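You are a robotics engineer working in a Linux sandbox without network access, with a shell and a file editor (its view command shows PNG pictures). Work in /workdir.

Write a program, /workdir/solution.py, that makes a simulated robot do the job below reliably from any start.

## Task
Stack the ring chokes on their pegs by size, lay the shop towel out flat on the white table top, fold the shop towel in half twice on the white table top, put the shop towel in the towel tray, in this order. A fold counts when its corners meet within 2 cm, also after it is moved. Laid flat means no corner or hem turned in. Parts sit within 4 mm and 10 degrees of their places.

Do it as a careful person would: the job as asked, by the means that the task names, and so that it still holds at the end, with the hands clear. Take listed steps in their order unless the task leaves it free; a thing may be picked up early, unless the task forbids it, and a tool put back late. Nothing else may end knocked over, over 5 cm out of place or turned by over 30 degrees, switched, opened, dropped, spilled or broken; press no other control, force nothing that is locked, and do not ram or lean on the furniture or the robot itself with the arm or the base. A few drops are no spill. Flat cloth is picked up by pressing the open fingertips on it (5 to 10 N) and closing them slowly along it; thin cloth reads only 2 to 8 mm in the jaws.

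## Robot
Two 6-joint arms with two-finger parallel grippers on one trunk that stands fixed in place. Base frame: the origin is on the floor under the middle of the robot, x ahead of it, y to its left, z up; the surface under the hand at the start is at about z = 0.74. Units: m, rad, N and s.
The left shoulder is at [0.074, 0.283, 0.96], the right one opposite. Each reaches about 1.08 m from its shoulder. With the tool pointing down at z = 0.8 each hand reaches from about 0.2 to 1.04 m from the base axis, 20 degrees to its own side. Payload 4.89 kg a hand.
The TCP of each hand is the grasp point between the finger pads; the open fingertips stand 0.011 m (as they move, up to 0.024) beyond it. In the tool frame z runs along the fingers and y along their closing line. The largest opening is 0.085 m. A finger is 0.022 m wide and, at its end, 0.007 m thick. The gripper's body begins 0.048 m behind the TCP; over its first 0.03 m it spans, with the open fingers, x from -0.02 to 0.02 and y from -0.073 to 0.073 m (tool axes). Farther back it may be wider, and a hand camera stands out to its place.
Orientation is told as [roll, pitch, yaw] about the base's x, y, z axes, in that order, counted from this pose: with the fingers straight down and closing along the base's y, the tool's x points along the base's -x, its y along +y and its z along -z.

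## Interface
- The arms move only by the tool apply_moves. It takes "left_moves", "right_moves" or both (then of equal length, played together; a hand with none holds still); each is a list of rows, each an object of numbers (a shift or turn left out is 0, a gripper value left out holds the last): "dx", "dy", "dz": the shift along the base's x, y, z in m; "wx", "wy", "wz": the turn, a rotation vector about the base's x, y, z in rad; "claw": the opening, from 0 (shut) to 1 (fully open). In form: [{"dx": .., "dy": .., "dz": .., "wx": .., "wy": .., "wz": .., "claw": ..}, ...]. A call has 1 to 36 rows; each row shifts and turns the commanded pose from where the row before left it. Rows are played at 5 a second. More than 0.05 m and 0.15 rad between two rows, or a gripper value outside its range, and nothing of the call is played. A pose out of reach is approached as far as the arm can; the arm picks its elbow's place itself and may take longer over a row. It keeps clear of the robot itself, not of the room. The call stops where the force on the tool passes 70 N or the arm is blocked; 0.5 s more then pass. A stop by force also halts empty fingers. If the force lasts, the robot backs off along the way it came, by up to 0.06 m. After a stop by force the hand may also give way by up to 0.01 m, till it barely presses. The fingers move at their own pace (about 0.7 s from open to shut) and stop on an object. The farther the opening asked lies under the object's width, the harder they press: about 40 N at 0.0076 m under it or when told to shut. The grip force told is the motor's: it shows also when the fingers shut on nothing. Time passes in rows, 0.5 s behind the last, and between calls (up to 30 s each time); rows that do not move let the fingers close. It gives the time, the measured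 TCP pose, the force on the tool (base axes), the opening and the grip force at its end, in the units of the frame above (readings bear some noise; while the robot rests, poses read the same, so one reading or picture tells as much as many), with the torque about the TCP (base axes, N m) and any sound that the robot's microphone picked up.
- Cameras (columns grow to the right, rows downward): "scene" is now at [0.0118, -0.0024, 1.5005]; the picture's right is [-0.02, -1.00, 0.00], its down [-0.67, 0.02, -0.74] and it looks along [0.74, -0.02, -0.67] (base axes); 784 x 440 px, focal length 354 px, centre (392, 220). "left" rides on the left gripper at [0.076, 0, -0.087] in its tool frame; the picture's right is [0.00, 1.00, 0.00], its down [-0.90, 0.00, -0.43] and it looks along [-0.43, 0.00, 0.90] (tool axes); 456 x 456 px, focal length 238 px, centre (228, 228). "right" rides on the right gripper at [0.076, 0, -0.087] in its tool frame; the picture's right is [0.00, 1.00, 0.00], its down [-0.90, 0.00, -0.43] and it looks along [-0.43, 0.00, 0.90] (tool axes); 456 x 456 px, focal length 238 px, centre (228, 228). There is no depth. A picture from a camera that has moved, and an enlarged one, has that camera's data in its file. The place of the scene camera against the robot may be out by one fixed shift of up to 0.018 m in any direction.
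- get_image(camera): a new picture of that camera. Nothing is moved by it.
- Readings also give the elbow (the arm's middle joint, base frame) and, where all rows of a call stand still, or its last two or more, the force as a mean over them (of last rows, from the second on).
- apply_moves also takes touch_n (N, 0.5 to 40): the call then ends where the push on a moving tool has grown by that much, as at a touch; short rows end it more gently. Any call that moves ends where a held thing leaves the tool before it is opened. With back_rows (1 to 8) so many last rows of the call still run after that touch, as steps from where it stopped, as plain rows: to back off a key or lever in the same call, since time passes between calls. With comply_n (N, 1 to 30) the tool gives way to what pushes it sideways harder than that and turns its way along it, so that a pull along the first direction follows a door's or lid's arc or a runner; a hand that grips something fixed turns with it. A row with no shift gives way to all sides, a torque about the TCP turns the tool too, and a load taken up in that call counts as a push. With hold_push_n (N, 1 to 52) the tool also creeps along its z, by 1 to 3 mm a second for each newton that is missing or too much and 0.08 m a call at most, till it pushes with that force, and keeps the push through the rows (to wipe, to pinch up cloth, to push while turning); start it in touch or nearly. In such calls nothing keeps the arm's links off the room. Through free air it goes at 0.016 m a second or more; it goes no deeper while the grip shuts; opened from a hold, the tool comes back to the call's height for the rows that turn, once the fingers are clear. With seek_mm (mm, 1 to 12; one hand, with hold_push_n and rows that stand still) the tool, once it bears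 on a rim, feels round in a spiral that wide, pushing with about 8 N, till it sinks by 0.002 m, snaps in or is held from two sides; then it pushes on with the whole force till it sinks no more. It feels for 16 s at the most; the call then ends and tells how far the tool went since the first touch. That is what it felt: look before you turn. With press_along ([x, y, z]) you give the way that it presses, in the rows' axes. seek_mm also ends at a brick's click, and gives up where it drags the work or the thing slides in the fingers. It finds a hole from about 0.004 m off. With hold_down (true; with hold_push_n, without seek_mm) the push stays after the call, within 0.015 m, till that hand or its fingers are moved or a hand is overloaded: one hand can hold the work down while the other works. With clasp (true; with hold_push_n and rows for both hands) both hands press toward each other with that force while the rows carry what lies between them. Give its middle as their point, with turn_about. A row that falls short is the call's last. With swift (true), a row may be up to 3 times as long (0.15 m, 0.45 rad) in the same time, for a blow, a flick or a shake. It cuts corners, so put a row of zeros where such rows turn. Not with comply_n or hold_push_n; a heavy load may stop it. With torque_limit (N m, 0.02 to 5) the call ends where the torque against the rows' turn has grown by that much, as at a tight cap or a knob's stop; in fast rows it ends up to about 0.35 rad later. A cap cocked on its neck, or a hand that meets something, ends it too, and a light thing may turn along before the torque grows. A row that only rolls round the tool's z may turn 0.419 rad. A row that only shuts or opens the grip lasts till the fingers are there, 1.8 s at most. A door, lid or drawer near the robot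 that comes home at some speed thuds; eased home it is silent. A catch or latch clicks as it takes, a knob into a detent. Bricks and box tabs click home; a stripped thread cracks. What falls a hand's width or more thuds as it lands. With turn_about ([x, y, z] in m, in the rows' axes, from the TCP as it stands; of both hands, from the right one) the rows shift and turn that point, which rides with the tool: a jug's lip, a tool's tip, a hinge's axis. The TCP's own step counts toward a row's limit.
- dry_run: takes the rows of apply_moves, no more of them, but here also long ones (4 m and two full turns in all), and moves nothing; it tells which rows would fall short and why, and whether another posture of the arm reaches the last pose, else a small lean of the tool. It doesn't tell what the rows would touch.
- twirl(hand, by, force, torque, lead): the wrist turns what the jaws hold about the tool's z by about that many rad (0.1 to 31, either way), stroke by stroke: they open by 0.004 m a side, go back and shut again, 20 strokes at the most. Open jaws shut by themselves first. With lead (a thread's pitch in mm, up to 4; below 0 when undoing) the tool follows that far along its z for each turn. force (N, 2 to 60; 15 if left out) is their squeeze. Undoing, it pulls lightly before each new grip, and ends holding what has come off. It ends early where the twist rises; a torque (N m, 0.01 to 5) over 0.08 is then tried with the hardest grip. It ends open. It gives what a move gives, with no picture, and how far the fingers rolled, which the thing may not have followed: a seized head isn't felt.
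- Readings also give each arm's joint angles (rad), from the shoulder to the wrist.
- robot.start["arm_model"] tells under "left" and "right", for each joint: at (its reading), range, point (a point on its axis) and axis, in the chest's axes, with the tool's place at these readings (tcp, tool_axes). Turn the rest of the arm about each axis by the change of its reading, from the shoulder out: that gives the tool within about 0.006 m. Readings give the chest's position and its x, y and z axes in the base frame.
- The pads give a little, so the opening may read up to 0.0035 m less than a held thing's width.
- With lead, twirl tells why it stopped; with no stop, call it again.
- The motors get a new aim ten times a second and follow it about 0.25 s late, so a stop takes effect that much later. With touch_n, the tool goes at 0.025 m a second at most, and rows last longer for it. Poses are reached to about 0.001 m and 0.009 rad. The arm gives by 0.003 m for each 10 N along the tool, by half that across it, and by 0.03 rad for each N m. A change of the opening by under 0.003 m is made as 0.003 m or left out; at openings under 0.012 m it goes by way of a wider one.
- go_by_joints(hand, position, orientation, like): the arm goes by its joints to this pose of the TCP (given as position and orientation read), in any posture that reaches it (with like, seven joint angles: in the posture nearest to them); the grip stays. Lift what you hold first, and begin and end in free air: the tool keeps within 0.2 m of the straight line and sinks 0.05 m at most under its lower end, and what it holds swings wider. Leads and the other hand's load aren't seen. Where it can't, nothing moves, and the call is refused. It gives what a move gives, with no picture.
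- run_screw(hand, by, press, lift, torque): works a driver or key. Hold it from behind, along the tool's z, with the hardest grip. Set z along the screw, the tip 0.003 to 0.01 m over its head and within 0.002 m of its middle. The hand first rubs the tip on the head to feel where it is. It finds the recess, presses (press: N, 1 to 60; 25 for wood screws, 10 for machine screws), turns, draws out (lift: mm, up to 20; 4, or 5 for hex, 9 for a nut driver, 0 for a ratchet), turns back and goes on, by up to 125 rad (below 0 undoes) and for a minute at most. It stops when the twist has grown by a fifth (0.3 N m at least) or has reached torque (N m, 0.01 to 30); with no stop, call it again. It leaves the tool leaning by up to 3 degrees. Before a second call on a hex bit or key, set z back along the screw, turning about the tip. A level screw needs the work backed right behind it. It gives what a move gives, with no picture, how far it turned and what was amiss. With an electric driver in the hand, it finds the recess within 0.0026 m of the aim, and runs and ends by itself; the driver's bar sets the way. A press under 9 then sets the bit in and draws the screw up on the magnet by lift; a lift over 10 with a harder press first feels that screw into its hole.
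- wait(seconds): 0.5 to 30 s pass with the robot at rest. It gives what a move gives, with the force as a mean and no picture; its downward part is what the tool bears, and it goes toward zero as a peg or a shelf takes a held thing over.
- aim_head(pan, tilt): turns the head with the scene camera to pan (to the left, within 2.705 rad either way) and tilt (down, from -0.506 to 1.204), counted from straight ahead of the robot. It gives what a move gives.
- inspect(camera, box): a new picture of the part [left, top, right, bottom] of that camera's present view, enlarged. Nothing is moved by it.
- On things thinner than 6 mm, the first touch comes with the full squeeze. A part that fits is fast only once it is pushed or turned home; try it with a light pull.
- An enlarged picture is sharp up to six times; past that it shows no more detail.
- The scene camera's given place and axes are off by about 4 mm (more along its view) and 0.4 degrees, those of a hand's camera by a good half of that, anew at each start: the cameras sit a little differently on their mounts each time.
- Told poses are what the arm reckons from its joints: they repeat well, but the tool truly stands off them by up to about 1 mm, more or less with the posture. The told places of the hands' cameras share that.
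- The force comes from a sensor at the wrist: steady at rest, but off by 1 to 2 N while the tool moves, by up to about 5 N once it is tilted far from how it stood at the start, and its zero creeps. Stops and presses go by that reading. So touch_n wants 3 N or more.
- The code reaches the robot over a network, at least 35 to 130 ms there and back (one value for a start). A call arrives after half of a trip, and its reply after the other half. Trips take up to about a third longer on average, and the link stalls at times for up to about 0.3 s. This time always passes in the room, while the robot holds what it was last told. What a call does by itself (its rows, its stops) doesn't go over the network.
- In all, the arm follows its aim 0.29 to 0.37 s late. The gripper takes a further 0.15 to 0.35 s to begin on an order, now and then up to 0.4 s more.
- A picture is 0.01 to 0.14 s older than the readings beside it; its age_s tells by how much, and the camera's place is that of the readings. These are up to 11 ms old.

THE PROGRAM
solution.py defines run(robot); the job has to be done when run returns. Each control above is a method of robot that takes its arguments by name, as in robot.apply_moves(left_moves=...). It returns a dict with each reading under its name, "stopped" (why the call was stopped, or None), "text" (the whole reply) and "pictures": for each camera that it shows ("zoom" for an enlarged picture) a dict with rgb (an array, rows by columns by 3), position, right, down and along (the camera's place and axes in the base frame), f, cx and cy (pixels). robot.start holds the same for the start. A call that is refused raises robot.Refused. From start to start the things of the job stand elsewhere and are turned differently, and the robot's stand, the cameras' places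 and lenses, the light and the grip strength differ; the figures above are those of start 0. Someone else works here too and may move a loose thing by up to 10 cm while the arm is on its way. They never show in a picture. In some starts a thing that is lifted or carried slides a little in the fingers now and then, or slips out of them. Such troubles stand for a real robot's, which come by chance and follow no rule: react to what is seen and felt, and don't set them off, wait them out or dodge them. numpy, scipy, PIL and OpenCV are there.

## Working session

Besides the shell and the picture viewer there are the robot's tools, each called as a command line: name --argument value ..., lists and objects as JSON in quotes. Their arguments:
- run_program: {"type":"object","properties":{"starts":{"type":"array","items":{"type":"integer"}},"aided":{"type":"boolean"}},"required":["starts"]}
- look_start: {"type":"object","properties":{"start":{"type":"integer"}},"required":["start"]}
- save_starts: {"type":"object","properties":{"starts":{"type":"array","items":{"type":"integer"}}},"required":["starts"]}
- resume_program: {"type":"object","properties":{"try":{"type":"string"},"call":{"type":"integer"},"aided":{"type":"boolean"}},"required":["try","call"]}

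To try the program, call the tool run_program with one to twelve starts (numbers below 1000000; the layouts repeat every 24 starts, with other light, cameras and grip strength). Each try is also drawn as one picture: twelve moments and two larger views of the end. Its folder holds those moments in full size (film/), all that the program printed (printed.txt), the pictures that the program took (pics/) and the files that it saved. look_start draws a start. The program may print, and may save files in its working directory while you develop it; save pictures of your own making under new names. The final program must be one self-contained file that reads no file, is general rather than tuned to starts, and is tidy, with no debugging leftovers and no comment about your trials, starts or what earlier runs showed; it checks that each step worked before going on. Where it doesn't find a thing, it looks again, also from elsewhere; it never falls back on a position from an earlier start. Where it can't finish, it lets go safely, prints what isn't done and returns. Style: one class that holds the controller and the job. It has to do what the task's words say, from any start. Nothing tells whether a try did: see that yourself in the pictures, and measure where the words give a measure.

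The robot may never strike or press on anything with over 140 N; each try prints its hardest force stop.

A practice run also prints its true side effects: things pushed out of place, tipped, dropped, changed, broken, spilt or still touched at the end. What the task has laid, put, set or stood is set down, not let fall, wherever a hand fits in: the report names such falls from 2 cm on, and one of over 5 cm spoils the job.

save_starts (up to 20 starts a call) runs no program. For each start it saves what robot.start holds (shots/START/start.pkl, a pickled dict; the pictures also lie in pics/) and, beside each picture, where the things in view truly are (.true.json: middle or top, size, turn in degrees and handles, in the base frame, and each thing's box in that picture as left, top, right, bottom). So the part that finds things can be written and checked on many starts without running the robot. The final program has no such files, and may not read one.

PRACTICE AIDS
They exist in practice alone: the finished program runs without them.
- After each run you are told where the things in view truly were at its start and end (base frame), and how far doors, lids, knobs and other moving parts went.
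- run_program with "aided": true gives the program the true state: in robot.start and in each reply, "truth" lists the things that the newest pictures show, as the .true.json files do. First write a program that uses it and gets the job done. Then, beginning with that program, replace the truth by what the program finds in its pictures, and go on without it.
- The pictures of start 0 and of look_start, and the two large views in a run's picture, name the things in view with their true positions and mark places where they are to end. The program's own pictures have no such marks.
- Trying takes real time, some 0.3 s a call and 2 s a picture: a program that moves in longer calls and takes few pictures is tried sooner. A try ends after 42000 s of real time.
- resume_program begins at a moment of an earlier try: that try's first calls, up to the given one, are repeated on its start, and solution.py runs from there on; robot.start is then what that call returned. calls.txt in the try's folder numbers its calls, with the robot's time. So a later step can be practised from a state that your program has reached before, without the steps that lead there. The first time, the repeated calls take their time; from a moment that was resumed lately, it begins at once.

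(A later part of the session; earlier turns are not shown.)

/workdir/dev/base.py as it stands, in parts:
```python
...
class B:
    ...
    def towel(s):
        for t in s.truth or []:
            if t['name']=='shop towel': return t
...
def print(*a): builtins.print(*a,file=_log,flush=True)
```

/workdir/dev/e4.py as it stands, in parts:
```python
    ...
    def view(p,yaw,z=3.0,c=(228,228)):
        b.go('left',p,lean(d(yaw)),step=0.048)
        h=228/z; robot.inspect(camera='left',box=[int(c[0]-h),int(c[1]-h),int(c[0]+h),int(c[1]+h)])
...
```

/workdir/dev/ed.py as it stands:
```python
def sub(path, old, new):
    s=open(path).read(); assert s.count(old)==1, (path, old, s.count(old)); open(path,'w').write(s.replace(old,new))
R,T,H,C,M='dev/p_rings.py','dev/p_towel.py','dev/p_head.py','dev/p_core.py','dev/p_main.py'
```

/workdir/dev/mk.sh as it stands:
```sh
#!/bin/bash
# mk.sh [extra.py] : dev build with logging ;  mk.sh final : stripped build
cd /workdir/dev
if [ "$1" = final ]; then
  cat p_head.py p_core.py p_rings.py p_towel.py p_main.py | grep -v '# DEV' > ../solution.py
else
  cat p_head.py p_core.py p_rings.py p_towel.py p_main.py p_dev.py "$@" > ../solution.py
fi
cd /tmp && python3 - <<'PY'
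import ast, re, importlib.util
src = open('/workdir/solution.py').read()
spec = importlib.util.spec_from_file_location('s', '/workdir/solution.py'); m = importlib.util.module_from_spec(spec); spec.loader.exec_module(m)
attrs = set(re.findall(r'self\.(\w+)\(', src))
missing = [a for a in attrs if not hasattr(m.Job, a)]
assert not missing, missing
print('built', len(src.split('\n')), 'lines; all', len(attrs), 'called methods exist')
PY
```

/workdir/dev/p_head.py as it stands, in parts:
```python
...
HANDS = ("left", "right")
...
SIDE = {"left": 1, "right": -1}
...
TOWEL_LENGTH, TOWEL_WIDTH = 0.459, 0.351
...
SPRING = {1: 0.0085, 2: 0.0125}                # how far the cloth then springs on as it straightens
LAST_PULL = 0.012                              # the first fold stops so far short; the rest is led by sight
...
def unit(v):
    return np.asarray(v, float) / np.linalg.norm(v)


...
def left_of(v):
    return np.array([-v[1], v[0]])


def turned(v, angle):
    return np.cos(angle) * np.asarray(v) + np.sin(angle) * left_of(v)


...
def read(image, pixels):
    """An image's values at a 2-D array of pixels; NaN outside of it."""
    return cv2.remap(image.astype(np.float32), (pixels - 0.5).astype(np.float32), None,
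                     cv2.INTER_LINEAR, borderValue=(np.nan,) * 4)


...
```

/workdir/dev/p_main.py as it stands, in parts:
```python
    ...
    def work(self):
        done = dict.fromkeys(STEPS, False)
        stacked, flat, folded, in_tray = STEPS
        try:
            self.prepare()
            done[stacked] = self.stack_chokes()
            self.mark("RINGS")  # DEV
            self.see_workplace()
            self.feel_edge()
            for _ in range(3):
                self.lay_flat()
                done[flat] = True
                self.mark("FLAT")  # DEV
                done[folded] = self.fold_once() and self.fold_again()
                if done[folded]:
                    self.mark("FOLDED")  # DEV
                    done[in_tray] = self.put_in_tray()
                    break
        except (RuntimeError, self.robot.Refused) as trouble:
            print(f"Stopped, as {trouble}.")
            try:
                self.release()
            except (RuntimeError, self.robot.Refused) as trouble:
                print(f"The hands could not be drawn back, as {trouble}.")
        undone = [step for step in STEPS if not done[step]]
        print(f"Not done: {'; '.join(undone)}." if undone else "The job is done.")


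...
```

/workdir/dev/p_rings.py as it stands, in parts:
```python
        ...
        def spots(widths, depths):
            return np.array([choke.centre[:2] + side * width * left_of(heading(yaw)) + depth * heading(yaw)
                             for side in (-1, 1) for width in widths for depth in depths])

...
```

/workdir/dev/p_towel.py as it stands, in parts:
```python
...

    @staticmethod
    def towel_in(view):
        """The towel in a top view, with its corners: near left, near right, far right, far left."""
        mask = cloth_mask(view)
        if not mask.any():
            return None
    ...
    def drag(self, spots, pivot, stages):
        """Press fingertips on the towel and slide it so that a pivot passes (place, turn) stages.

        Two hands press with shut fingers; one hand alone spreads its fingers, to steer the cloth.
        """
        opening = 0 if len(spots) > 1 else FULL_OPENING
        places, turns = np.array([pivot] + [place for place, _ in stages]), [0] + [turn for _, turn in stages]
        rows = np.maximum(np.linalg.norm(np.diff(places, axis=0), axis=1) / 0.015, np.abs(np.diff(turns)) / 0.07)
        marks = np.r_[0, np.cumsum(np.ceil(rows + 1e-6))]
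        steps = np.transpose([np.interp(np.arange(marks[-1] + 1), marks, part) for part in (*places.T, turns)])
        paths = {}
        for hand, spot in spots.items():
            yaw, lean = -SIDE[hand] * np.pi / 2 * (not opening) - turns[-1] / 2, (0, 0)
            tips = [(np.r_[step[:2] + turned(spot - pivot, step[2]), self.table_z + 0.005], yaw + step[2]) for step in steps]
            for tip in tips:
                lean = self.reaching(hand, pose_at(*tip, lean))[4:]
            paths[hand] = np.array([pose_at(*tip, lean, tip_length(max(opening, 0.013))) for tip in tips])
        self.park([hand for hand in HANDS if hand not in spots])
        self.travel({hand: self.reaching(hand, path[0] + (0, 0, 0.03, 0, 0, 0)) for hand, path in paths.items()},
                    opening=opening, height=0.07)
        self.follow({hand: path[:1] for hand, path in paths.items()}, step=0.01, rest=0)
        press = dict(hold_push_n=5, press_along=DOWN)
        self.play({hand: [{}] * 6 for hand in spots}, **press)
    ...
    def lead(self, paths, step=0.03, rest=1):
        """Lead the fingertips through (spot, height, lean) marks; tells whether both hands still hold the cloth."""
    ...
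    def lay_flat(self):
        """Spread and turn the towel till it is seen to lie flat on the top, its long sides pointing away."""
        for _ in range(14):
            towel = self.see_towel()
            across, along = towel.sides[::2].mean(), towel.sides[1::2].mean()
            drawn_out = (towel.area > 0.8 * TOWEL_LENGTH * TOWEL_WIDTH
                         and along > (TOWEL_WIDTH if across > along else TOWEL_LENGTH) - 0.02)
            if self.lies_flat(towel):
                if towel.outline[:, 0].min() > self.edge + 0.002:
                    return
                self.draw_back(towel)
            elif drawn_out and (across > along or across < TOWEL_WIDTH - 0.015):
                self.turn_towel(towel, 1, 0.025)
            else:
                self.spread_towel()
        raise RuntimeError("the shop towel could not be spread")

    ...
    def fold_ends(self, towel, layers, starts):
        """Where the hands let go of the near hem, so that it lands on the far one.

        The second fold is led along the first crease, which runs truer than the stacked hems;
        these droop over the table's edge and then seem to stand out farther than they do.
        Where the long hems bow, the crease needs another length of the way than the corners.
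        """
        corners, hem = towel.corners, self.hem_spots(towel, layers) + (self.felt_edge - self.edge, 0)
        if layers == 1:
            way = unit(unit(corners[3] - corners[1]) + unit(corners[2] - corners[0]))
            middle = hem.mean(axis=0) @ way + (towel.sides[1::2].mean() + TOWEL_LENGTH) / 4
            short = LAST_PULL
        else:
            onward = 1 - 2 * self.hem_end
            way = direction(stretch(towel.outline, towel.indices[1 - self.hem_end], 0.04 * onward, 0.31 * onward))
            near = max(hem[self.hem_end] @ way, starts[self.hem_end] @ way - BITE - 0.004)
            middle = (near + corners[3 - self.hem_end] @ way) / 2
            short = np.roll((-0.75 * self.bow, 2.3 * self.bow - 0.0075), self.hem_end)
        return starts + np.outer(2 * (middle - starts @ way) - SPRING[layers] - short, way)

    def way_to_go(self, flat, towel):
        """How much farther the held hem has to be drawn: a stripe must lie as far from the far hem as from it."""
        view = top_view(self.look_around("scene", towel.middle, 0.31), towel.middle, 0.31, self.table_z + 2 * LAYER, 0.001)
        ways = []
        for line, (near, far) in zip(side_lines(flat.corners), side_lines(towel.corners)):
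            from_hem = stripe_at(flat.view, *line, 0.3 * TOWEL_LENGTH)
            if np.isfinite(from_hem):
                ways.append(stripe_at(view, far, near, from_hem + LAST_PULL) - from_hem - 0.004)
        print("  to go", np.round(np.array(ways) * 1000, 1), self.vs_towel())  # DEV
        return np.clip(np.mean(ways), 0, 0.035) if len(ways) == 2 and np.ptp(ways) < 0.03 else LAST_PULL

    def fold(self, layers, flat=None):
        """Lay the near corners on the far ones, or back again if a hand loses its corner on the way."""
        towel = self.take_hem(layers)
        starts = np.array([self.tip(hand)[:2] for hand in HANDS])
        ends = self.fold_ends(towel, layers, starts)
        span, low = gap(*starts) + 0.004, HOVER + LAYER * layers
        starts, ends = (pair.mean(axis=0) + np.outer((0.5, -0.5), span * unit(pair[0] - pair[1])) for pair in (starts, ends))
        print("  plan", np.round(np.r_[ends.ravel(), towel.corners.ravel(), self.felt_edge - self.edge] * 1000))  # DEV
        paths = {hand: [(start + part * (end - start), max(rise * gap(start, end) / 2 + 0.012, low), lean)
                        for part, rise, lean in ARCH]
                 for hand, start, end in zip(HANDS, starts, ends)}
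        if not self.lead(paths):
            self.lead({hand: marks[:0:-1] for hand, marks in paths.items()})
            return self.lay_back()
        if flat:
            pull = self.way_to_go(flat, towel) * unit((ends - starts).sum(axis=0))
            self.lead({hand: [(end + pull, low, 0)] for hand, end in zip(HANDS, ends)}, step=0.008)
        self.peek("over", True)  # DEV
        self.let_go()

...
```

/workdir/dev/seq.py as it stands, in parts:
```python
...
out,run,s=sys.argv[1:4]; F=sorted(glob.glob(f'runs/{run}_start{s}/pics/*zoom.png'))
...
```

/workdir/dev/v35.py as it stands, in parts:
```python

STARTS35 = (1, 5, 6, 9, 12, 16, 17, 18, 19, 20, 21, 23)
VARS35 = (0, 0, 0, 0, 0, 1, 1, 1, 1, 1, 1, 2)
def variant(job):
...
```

```bash
cd /workdir; sed -n '/^RINGS/,/^FOLDED/p' runs/036_start22/log.txt | cut -c1-230; head -3 runs/036_start22/calls.txt | cut -c1-300
```

```text
RINGS t327 n170  351 open 0.46 maxgap 415 [[631,-90,741],[757,-288,741],[1044,-128,741],[931,58,741]]
  felt 0.59 0.5878 [-2.2 -1.1 -1.1]
  shape [-100. -121. -114. -126.] 0.47 [8. 4. 1. 2.] 32 open 0.46 true-seen [[2,-25,0],[4,-5,0],[-12,6,0],[-4,-11,0]]
  ends [ 629.  -87.  739. -269.] open 0.46 maxgap 415 [[631,-90,741],[757,-288,741],[1044,-128,741],[931,58,741]]
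  press t353 n183 l:w0.0 [660,-71,742] lean0.00 r:w0.0 [770,-250,742] lean0.00 [3.9, 6.0]
  slid t356 n184 l:w0.0 [603,54,742] lean0.01 r:w0.0 [603,-156,742] lean0.00 None
  ends [ 567.   57.  567. -158.] open 0.47 maxgap 413 [[569,52,736],[584,-185,739],[917,-171,741],[913,-11,741]]
  take t372 n192 l:w2.9 [588,56,749] lean0.96 r:w2.4 [589,-158,747] lean0.95 open 0.47 maxgap 410 [[572,50,759],[581,-184,752],[917,-171,741],[913,-11,741]]
  taut 0.3916 2.8 -0.2
  laid t397 n201 l:w2.4 [961,86,763] lean0.18 r:w1.9 [961,-303,761] lean0.00 open 0.87 maxgap 524 [[957,80,783],[961,-325,773],[637,-335,741],[644,38,743]]
  shape [  54. -111.   71. -104.] 0.936 [ 5.  2.  5. 10.] 17 open 0.93 true-seen [[8,-32,2],[1,-1,0],[3,0,0],[6,-29,3]]
  press t415 n208 l:w0.0 [655,50,745] lean0.30 r:w0.0 [963,-303,743] lean0.24 [5.9, 5.3]
  slid t422 n209 l:w0.0 [987,62,744] lean0.30 r:w0.0 [626,-237,744] lean0.24 None
  shape [ -7. -35.   2. -43.] 0.938 [ 2.  2.  6. 14.] 16 open 0.93 true-seen [[2,-1,0],[2,-2,0],[-27,-5,3],[-42,-7,2]]
  ends [ 597.   62.  602. -240.] open 0.93 maxgap 537 [[1001,-277,744],[606,-263,741],[601,82,741],[973,73,743]]
  press t435 n216 l:w0.0 [632,63,741] lean0.00 r:w0.0 [637,-240,742] lean0.01 [5.1, 5.1]
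  slid t437 n217 l:w0.0 [604,62,742] lean0.00 r:w0.0 [604,-240,742] lean0.00 None
  ends [ 570.   64.  568. -239.] open 0.94 maxgap 540 [[969,-285,744],[573,-262,739],[575,84,740],[948,66,743]]
  take t452 n225 l:w1.9 [588,63,747] lean0.95 r:w1.6 [589,-239,747] lean0.95 open 0.93 maxgap 538 [[969,-285,744],[577,-261,755],[576,82,756],[948,66,743]]
  taut 0.3143 2.2 0.1
  laid t471 n233 l:w1.9 [1032,87,764] lean0.47 r:w1.6 [1033,-226,763] lean0.30 open 0.97 maxgap 570 [[592,-263,741],[1028,-247,778],[1025,107,778],[593,89,745]]
  shape [-1.  6.  1. -1.] 1.019 [2. 4. 3. 3.] 14 open 1.0 true-seen [[0,0,4],[4,-2,0],[-1,-1,3],[1,1,0]]
  draw back 0.016
  press t488 n240 l:w0.0 [968,77,743] lean0.27 r:w0.0 [969,-231,742] lean0.09 [4.6, 5.0]
  slid t490 n241 l:w0.0 [984,78,743] lean0.27 r:w0.0 [983,-231,742] lean0.09 None
  shape [-0.  4. -3. -2.] 1.015 [2. 2. 2. 3.] 14 open 1.0 true-seen [[0,0,4],[2,-1,0],[-1,0,3],[1,1,0]]
  forced 2
  press t504 n248 l:w0.0 [646,63,742] lean0.09 r:w0.0 [1030,-218,746] lean0.54 [4.0, 5.6]
  slid t512 n249 l:w0.0 [926,42,741] lean0.09 r:w0.0 [632,-335,747] lean0.54 None
  shape [  94. -107.  109. -100.] 1.011 [1. 5. 2. 0.] 18 open 1.0 true-seen [[2,0,0],[2,-2,0],[3,1,0],[-5,0,6]]
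  press t525 n257 l:w0.0 [629,36,745] lean0.39 r:w0.0 [924,-338,744] lean0.27 [5.4, 5.3]
  slid t533 n258 l:w0.0 [1007,60,743] lean0.39 r:w0.0 [645,-251,744] lean0.27 None
  shape [-108.    5.    2.   -9.] 0.858 [ 3. 18.  0.  3.] 50 open 0.87 true-seen [[0,-3,0],[3,-1,0],[-5,1,6],[3,3,0]]
  press t547 n264 l:w0.0 [648,-61,741] lean0.00 r:w0.0 [1047,-233,748] lean0.73 [5.8, 4.3]
  slid t555 n265 l:w0.0 [835,41,741] lean0.00 r:w0.0 [629,-341,748] lean0.73 None
  shape [ -18. -110.   99. -126.] 0.873 [6. 4. 5. 2.] 21 open 0.86 true-seen [[44,-6,-65],[-2,2,6],[5,-2,0],[1,3,0]]
  press t568 n273 l:w0.0 [559,-61,732] lean0.03 r:w0.0 [923,-330,745] lean0.48 [-0.8, 5.5]
  slid t570 n274 l:w0.0 [576,-56,725] lean0.03 r:w0.0 [967,-317,745] lean0.49 stopped in row 6 (left hand): the force on the tool passed its limit at 115 N (the readings are from after the stop); the commanded pose is now the meas
  shape [  32. -120.   97. -140.] 0.916 [ 6. 17.  7.  2.] 15 open 0.88 true-seen [[54,-8,-79],[-1,13,33],[5,0,0],[1,2,0]]
  ends [ 530.  -80.  676. -391.] open 0.88 maxgap 518 [[1027,-327,741],[817,72,741],[578,-69,662],[691,-393,774]]
  draw back 0.079
  press t584 n281 l:w0.0 [808,42,741] lean0.01 r:w0.0 [966,-323,743] lean0.27 [4.7, 5.1]
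  slid t586 n282 l:w0.0 [886,42,741] lean0.00 r:w0.0 [1044,-324,743] lean0.27 None
  ends [ 580.  -84.  757. -401.] open 0.95 maxgap 587 [[1101,-321,741],[893,72,741],[571,-68,741],[771,-373,780]]
  press t600 n290 l:w0.0 [612,-67,741] lean0.00 r:w0.0 [787,-383,743] lean0.00 [4.4, 3.3]
  slid t603 n291 l:w0.0 [603,57,741] lean0.00 r:w0.0 [603,-307,742] lean0.01 None
  ends [ 563.   54.  553. -328.] open 0.98 maxgap 583 [[912,-398,741],[916,59,741],[571,75,731],[567,-356,723]]
  draw back 0.055
  press t616 n297 l:w0.0 [895,36,742] lean0.18 r:w0.0 [886,-372,742] lean0.00 [5.6, 5.0]
  slid t618 n298 l:w0.0 [949,35,743] lean0.18 r:w0.0 [942,-374,742] lean0.00 None
  ends [ 617.   59.  610. -358.] open 1.0 maxgap 591 [[967,-399,741],[970,55,741],[619,79,741],[614,-379,741]]
  press t631 n304 l:w0.0 [653,59,741] lean0.00 r:w0.0 [645,-358,742] lean0.00 [4.4, 5.7]
  slid t633 n305 l:w0.0 [606,59,741] lean0.01 r:w0.0 [605,-358,742] lean0.00 None
  ends [ 568.   57.  568. -354.] open 1.0 maxgap 590 [[930,-393,741],[924,61,741],[574,78,733],[576,-379,736]]
  take t648 n313 l:w1.6 [589,57,746] lean0.95 r:w1.9 [588,-354,746] lean0.95 open 1.0 maxgap 588 [[928,-394,741],[924,61,741],[574,76,756],[574,-374,756]]
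  taut 0.4248 2.6 -0.1
  laid t666 n321 l:w1.6 [960,87,763] lean0.17 r:w1.6 [960,-335,761] lean0.00 open 0.98 maxgap 578 [[623,-366,742],[630,88,748],[957,106,780],[961,-355,778]]
  shape [ 102. -105.  107. -111.] 1.02 [7. 5. 1. 3.] 15 open 1.0 true-seen [[-2,0,7],[0,0,1],[2,0,0],[2,0,0]]
  press t683 n328 l:w0.0 [658,55,747] lean0.48 r:w0.0 [952,-321,743] lean0.27 [5.5, 5.1]
  slid t690 n329 l:w0.0 [1023,48,745] lean0.48 r:w0.0 [641,-237,744] lean0.28 None
  shape [-4. -1. -0.  3.] 1.014 [5. 2. 4. 0.] 13 open 1.0 true-seen [[0,0,1],[3,-1,0],[1,-1,0],[-4,1,6]]
FLAT t696 n332  1670 open 1.0 maxgap 589 [[598,80,742],[1056,75,747],[1067,-277,741],[611,-268,741]]
  bow 1 6.4
  ends [ 595.   59.  607. -247.] open 1.0 maxgap 589 [[598,80,742],[1056,75,747],[1067,-277,741],[611,-268,741]]
  press t704 n337 l:w0.0 [630,61,741] lean0.00 r:w0.0 [641,-246,742] lean0.00 [4.4, 4.8]
  slid t705 n338 l:w0.0 [604,59,741] lean0.01 r:w0.0 [604,-248,742] lean0.01 None
  ends [ 569.   61.  567. -243.] open 1.0 maxgap 590 [[573,82,742],[1031,61,747],[1031,-290,741],[579,-268,728]]
  take t721 n346 l:w1.6 [588,61,746] lean0.95 r:w1.9 [588,-243,746] lean0.95 open 1.0 maxgap 588 [[575,81,755],[1030,61,747],[1031,-290,741],[575,-268,756]]
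  plan [1004.   47.  980. -260.  574.   81.  568. -262. 1029. -290. 1035.   61.    2.]
  to go [10. 30.] open 0.53 maxgap 359 [[997,67,781],[1030,61,747],[1031,-290,741],[979,-284,779]]
  over t728 n352 l:w1.6 [1024,46,767] lean0.54 r:w1.9 [1000,-261,766] lean0.15 open 0.51 maxgap 356 [[1016,66,781],[1030,61,747],[1031,-290,741],[997,-285,781]]
  folded [  8.  -4.  -1. -10.] 1.009 [3. 7. 3. 4.] 10 t738 n356  open 0.52 maxgap 354 [[1049,64,742],[1032,63,742],[1031,-290,741],[1019,-287,750]]
  press t746 n360 l:w0.0 [855,34,743] lean0.12 r:w0.0 [997,-252,743] lean0.11 [5.5, 5.1]
  slid t754 n361 l:w0.0 [927,38,742] lean0.12 r:w0.0 [641,-103,743] lean0.12 None
  folded [-5.  3. -2. 25.] 1.032 [4. 3. 7. 0.] 18 t760 n366  open 0.51 maxgap 357 [[958,-156,741],[957,-139,741],[602,-137,741],[606,-126,749]]
  ends [ 595.   69.  600. -117.] open 0.51 maxgap 357 [[958,-156,741],[957,-139,741],[602,-137,741],[606,-126,749]]
  press t768 n370 l:w0.0 [633,69,742] lean0.00 r:w0.0 [638,-116,743] lean0.00 [6.0, 4.9]
  slid t770 n371 l:w0.0 [603,69,742] lean0.01 r:w0.0 [603,-116,743] lean0.00 None
  ends [ 563.   69.  564. -115.] open 0.52 maxgap 357 [[923,-164,742],[921,-147,741],[567,-137,736],[570,-126,742]]
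  take t786 n379 l:w2.9 [588,69,746] lean0.95 r:w2.9 [588,-116,747] lean0.95 open 0.52 maxgap 351 [[918,-164,742],[917,-148,741],[568,-134,760],[569,-123,760]]
  plan [ 894.   56.  889. -132.  568.   89.  561. -135.  917. -162.  947.   63.    2.]
  over t791 n383 l:w2.9 [894,56,764] lean0.01 r:w2.9 [889,-132,764] lean0.00 open 0.27 maxgap 42 [[923,-164,742],[921,-147,741],[889,-150,788],[890,-138,786]]
  folded [   0. -179.    3. -155.] 0.527 [ 5.  5. 12.  0.] 22 t800 n387  open 0.27 maxgap 22 [[923,-164,742],[921,-147,741],[922,-151,745],[926,-142,744]]
  folded [-0. -3.  3. 22.] 1.047 [ 4.  5. 11.  0.] 22 t800 n388  open 0.27 maxgap 22 [[923,-164,742],[921,-147,741],[922,-151,745],[926,-142,744]]
  side fold 391 [0.93, 0.068] {'name': 'shop towel', 'centre': [0.84, -0.041, 0.744], 'corners': [[0.756, 0.073, 0.756], [0.748, -0.156, 0.743], [0.923, -0.164, 0.742], [0.926, 0.067, 0.764]], 'top_z': 0.778, 'own_corners': [[0.92
FOLDED t809 n392  2125 open 0.27 maxgap 22 [[923,-164,742],[921,-147,741],[922,-151,745],[926,-142,744]]
1 3.0 s apply_moves
2 4.1 s aim_head
3 5.2 s wait
```

```bash
cd /workdir; cat dev/seq.py; sed -n '244,278p' runs/036_start22/calls.txt | cut -c1-140; ls runs/036_start22/pics | grep -c zoom.png
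```

```text
# seq.py out run start first last H ncols : grid of zoom pictures
import sys,glob,cv2,numpy as np
out,run,s=sys.argv[1:4]; F=sorted(glob.glob(f'runs/{run}_start{s}/pics/*zoom.png'))
I=[]
for p in sys.argv[4].split(','):
    if ':' in p: a,b=p.split(':'); I+=list(range(int(a),int(b) if b else len(F)))
    else: I.append(int(p))
H=int(sys.argv[5]); n=int(sys.argv[6]); W=int(H*1.3); T=[]
for i in I:
    if i>=len(F): continue
    im=cv2.imread(F[i]); h,w=im.shape[:2]
    if w>h*1.3: c=int((w-h*1.3)/2); im=im[:,c:w-c]
    k=H/h; im=cv2.resize(im,(min(W,int(im.shape[1]*k)),H),interpolation=cv2.INTER_AREA); im=np.clip(im*1.4,0,255).astype(np.uint8)
    im=np.pad(im,((0,0),(0,W-im.shape[1]),(0,0))); cv2.putText(im,f'{s}:{i}',(4,16),0,.5,(0,255,255),1); T.append(im)
while len(T)%n: T.append(np.zeros_like(T[0]))
cv2.imwrite(out,np.vstack([np.hstack(T[i:i+n]) for i in range(0,len(T),n)]))
244 496.1 s inspect
245 496.3 s inspect
246 501.0 s apply_moves
247 502.6 s apply_moves
248 504.5 s apply_moves
249 511.9 s apply_moves
250 513.1 s apply_moves
251 517.2 s apply_moves
252 517.4 s inspect
253 517.6 s inspect
254 517.8 s inspect
255 522.1 s apply_moves
256 523.4 s apply_moves
257 525.4 s apply_moves
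258 533.0 s apply_moves
259 534.3 s apply_moves
260 538.8 s apply_moves
261 538.9 s inspect
262 543.6 s apply_moves
263 545.1 s apply_moves
264 547.1 s apply_moves
265 554.6 s apply_moves
266 556.0 s apply_moves
267 560.0 s apply_moves
268 560.1 s inspect
269 560.3 s inspect
270 560.5 s inspect
271 565.0 s apply_moves
272 566.5 s apply_moves
273 568.5 s apply_moves
274 570.2 s apply_moves
275 571.6 s apply_moves
276 575.5 s apply_moves
277 575.7 s inspect
278 575.9 s inspect
113
```

```bash
cd /workdir; python3 - <<'EOF'
import re
L=[l.split() for l in open('runs/036_start22/calls.txt')]
k=0; idx={}
for l in L:
    if l[-1]=='inspect': idx[int(l[0])]=k; k+=1
sel=[idx[c] for c in (245,254,261,270,278)]+[idx[278]+3]
print(sel,k)
import subprocess; subprocess.run(['python3','dev/seq.py','dev/v.png','036','22',','.join(map(str,sel)),'380','3'])
EOF
```

```text
[48, 51, 52, 55, 57, 60] 113
```

View /workdir/dev/v.png

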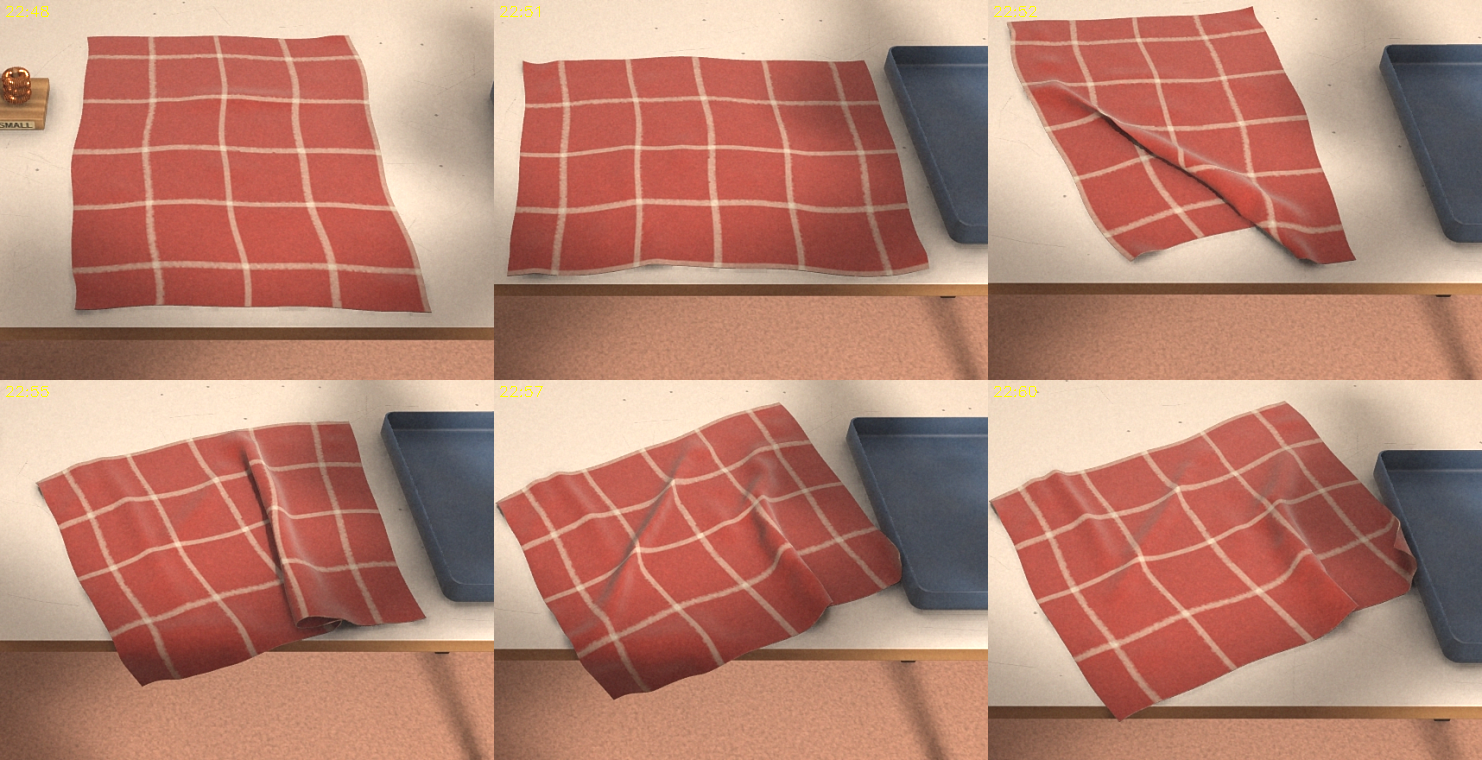

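```bash
cd /workdir; PYTHONPATH=dev python3 - <<'EOF'
from ed import *
sub(T, '''    @staticmethod
    def inside(towel, depth):
        """The points of the towel that lie at least so far within its outline."""
        depths = ndimage.distance_transform_edt(towel.mask) * towel.view.cell
''', '''    def inside(self, towel, depth):
        """The points of the towel that lie on the table and at least so far within its outline."""
        depths = ndimage.distance_transform_edt(towel.mask) * towel.view.cell
        depths[towel.view.xy[..., 0] < self.edge + 0.012] = 0
''')
sub(T, '''        Two hands press with shut fingers; one hand alone spreads its fingers, to steer the cloth.
''', '''        Two hands press with shut fingers; one hand alone spreads its fingers, to steer the cloth.
        The fingertips never pass the table's edge, where they would sink and catch on it.
''')
sub(T, '''        paths = {}
        for hand, spot in spots.items():
            yaw, lean = -SIDE[hand] * np.pi / 2 * (not opening) - turns[-1] / 2, (0, 0)
            tips = [(np.r_[step[:2] + turned(spot - pivot, step[2]), self.table_z + 0.005], yaw + step[2]) for step in steps]
''', '''        paths, bound = {}, (self.edge + 0.01 + opening / 2, -np.inf)
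        for hand, spot in spots.items():
            yaw, lean = -SIDE[hand] * np.pi / 2 * (not opening) - turns[-1] / 2, (0, 0)
            tips = [(np.r_[np.maximum(step[:2] + turned(spot - pivot, step[2]), bound), self.table_z + 0.005], yaw + step[2])
                    for step in steps]
''')
sub(T, '''            drawn_out = (towel.area > 0.8 * TOWEL_LENGTH * TOWEL_WIDTH
''', '''            drawn_out = (towel.area > 0.8 * TOWEL_LENGTH * TOWEL_WIDTH and towel.outline[:, 0].min() > self.edge - 0.03
''')
sub(T, "            short = LAST_PULL\n", "            short, aside = LAST_PULL, 0\n")
sub(T, '''self.hem_end)
        return starts + np.outer(2 * (middle - starts @ way) - SPRING[layers] - short, way)
''', '''self.hem_end)
            aside = onward * self.bow / 2
        return starts + np.outer(2 * (middle - starts @ way) - SPRING[layers] - short, way) + aside * left_of(way)
''')
sub(T, '''    def way_to_go(self, flat, towel):
        """How much farther the held hem has to be drawn: a stripe must lie as far from the far hem as from it."""
''', '''    def ways_to_go(self, flat, towel):
        """How much farther each hand has to draw the held hem, till a stripe lies as far from the far hem as from it.

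        The towel's skew leaves its two sides a little apart in this; only what exceeds that is evened out.
        """
''')
sub(T, '''        return np.clip(np.mean(ways), 0, 0.035) if len(ways) == 2 and np.ptp(ways) < 0.03 else LAST_PULL
''', '''        if len(ways) < 2 or not np.ptp(ways) < 0.03:
            return np.full(2, LAST_PULL)
        return np.clip(ways - np.clip(ways - np.mean(ways), -0.003, 0.003), 0, 0.035)
''')
sub(T, '''            pull = self.way_to_go(flat, towel) * unit((ends - starts).sum(axis=0))
            self.lead({hand: [(end + pull, low, 0)] for hand, end in zip(HANDS, ends)}, step=0.008)
''', '''            ends += np.outer(self.ways_to_go(flat, towel), unit((ends - starts).sum(axis=0)))
            self.lead({hand: [(end, low, 0)] for hand, end in zip(HANDS, ends)}, step=0.008)
''')
sub(M, '''        except (RuntimeError, self.robot.Refused) as trouble:
            print(f"Stopped''', '''        except (RuntimeError, ValueError, self.robot.Refused) as trouble:
            print(f"Stopped''')
s=open('dev/v35.py').read()
s=s.replace("(1, 5, 6, 9, 12, 16, 17, 18, 19, 20, 21, 23)","(1, 3, 4, 6, 9, 12, 10, 11, 19, 14, 22, 23)").replace("(0, 0, 0, 0, 0, 1, 1, 1, 1, 1, 1, 2)","(0, 0, 0, 0, 0, 0, 1, 1, 1, 2, 2, 2)")
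open('dev/v37.py','w').write(s)
EOF
sed -i 's/^j.way_to_go=.*/j.ways_to_go=lambda *a:np.array([.012,.016])/' dev/t10.py; (cd dev; python3 t10.py | cut -c1-170 | grep -E "plan|over|True|False|slid|Error"); bash dev/mk.sh v37.py
python3 - <<'EOF'
import numpy as np
for ways in ([np.float64(.01),np.float64(.03)],[np.float64(.017),np.float64(.013)],[np.nan,np.float64(.01)]):
    print(not np.ptp(ways) < 0.03, np.clip(ways - np.clip(ways - np.mean(ways), -0.003, 0.003), 0, 0.035))
EOF
```

```text
  slid l:[605, 50, 745] yaw-1.57 lean[0. 0.] r:[605, -159, 745] yaw1.57 lean[0. 0.] None
  slid l:[920, -25, 745] yaw-1.57 lean[ 0.16 -0.08] r:[920, -225, 745] yaw1.57 lean[0. 0.] None
  slid l:[606, 50, 745] yaw-1.57 lean[-0.  0.] r:[606, -159, 745] yaw1.57 lean[0. 0.] None
  slid l:[1000, 58, 745] yaw-2.36 lean[ 0.34 -0.13] r:[638, -235, 745] yaw0.78 lean[0.21 0.02] None
  slid l:[605, 79, 745] yaw-1.57 lean[ 0. -0.] r:[605, -230, 745] yaw1.57 lean[ 0. -0.] None
  slid l:[986, 55, 745] yaw-1.57 lean[ 0.28 -0.11] r:[987, -245, 745] yaw1.57 lean[0.09 0.02] None
  slid l:[605, 59, 745] yaw-1.57 lean[0. 0.] r:[605, -249, 745] yaw1.57 lean[-0. -0.] None
  plan [ 982.   70.  996. -242.  571.   79.  571. -270. 1027. -253. 1027.   95.    0.]
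   over l:[994, 70, 765] yaw-1.57 lean[0.33 0.  ] r:[1012, -242, 764] yaw1.57 lean[ 0.21 -0.  ]
True 0
  slid l:[639, 51, 745] yaw-0.79 lean[ 0.31 -0.12] r:[920, -110, 745] yaw2.36 lean[ 0. -0.] None
  slid l:[604, 69, 745] yaw-1.56 lean[0. 0.] r:[604, -120, 745] yaw1.58 lean[-0.  0.] None
  plan [ 892.   71.  900. -122.  569.   90.  569. -140.  925. -139.  925.   89.    0.]
   over l:[892, 71, 765] yaw-1.57 lean[0. 0.] r:[900, -122, 765] yaw1.57 lean[ 0. -0.]
True
  slid r:[700, 70, 732] yaw-1.57 lean[0. 0.] None
  slid l:[604, 164, 745] yaw-1.56 lean[0. 0.] r:[604, -25, 745] yaw1.58 lean[-0. -0.] None
True
built 1538 lines; all 97 called methods exist
False [0.013 0.027]
False [0.015 0.015]
True [nan nan]
```

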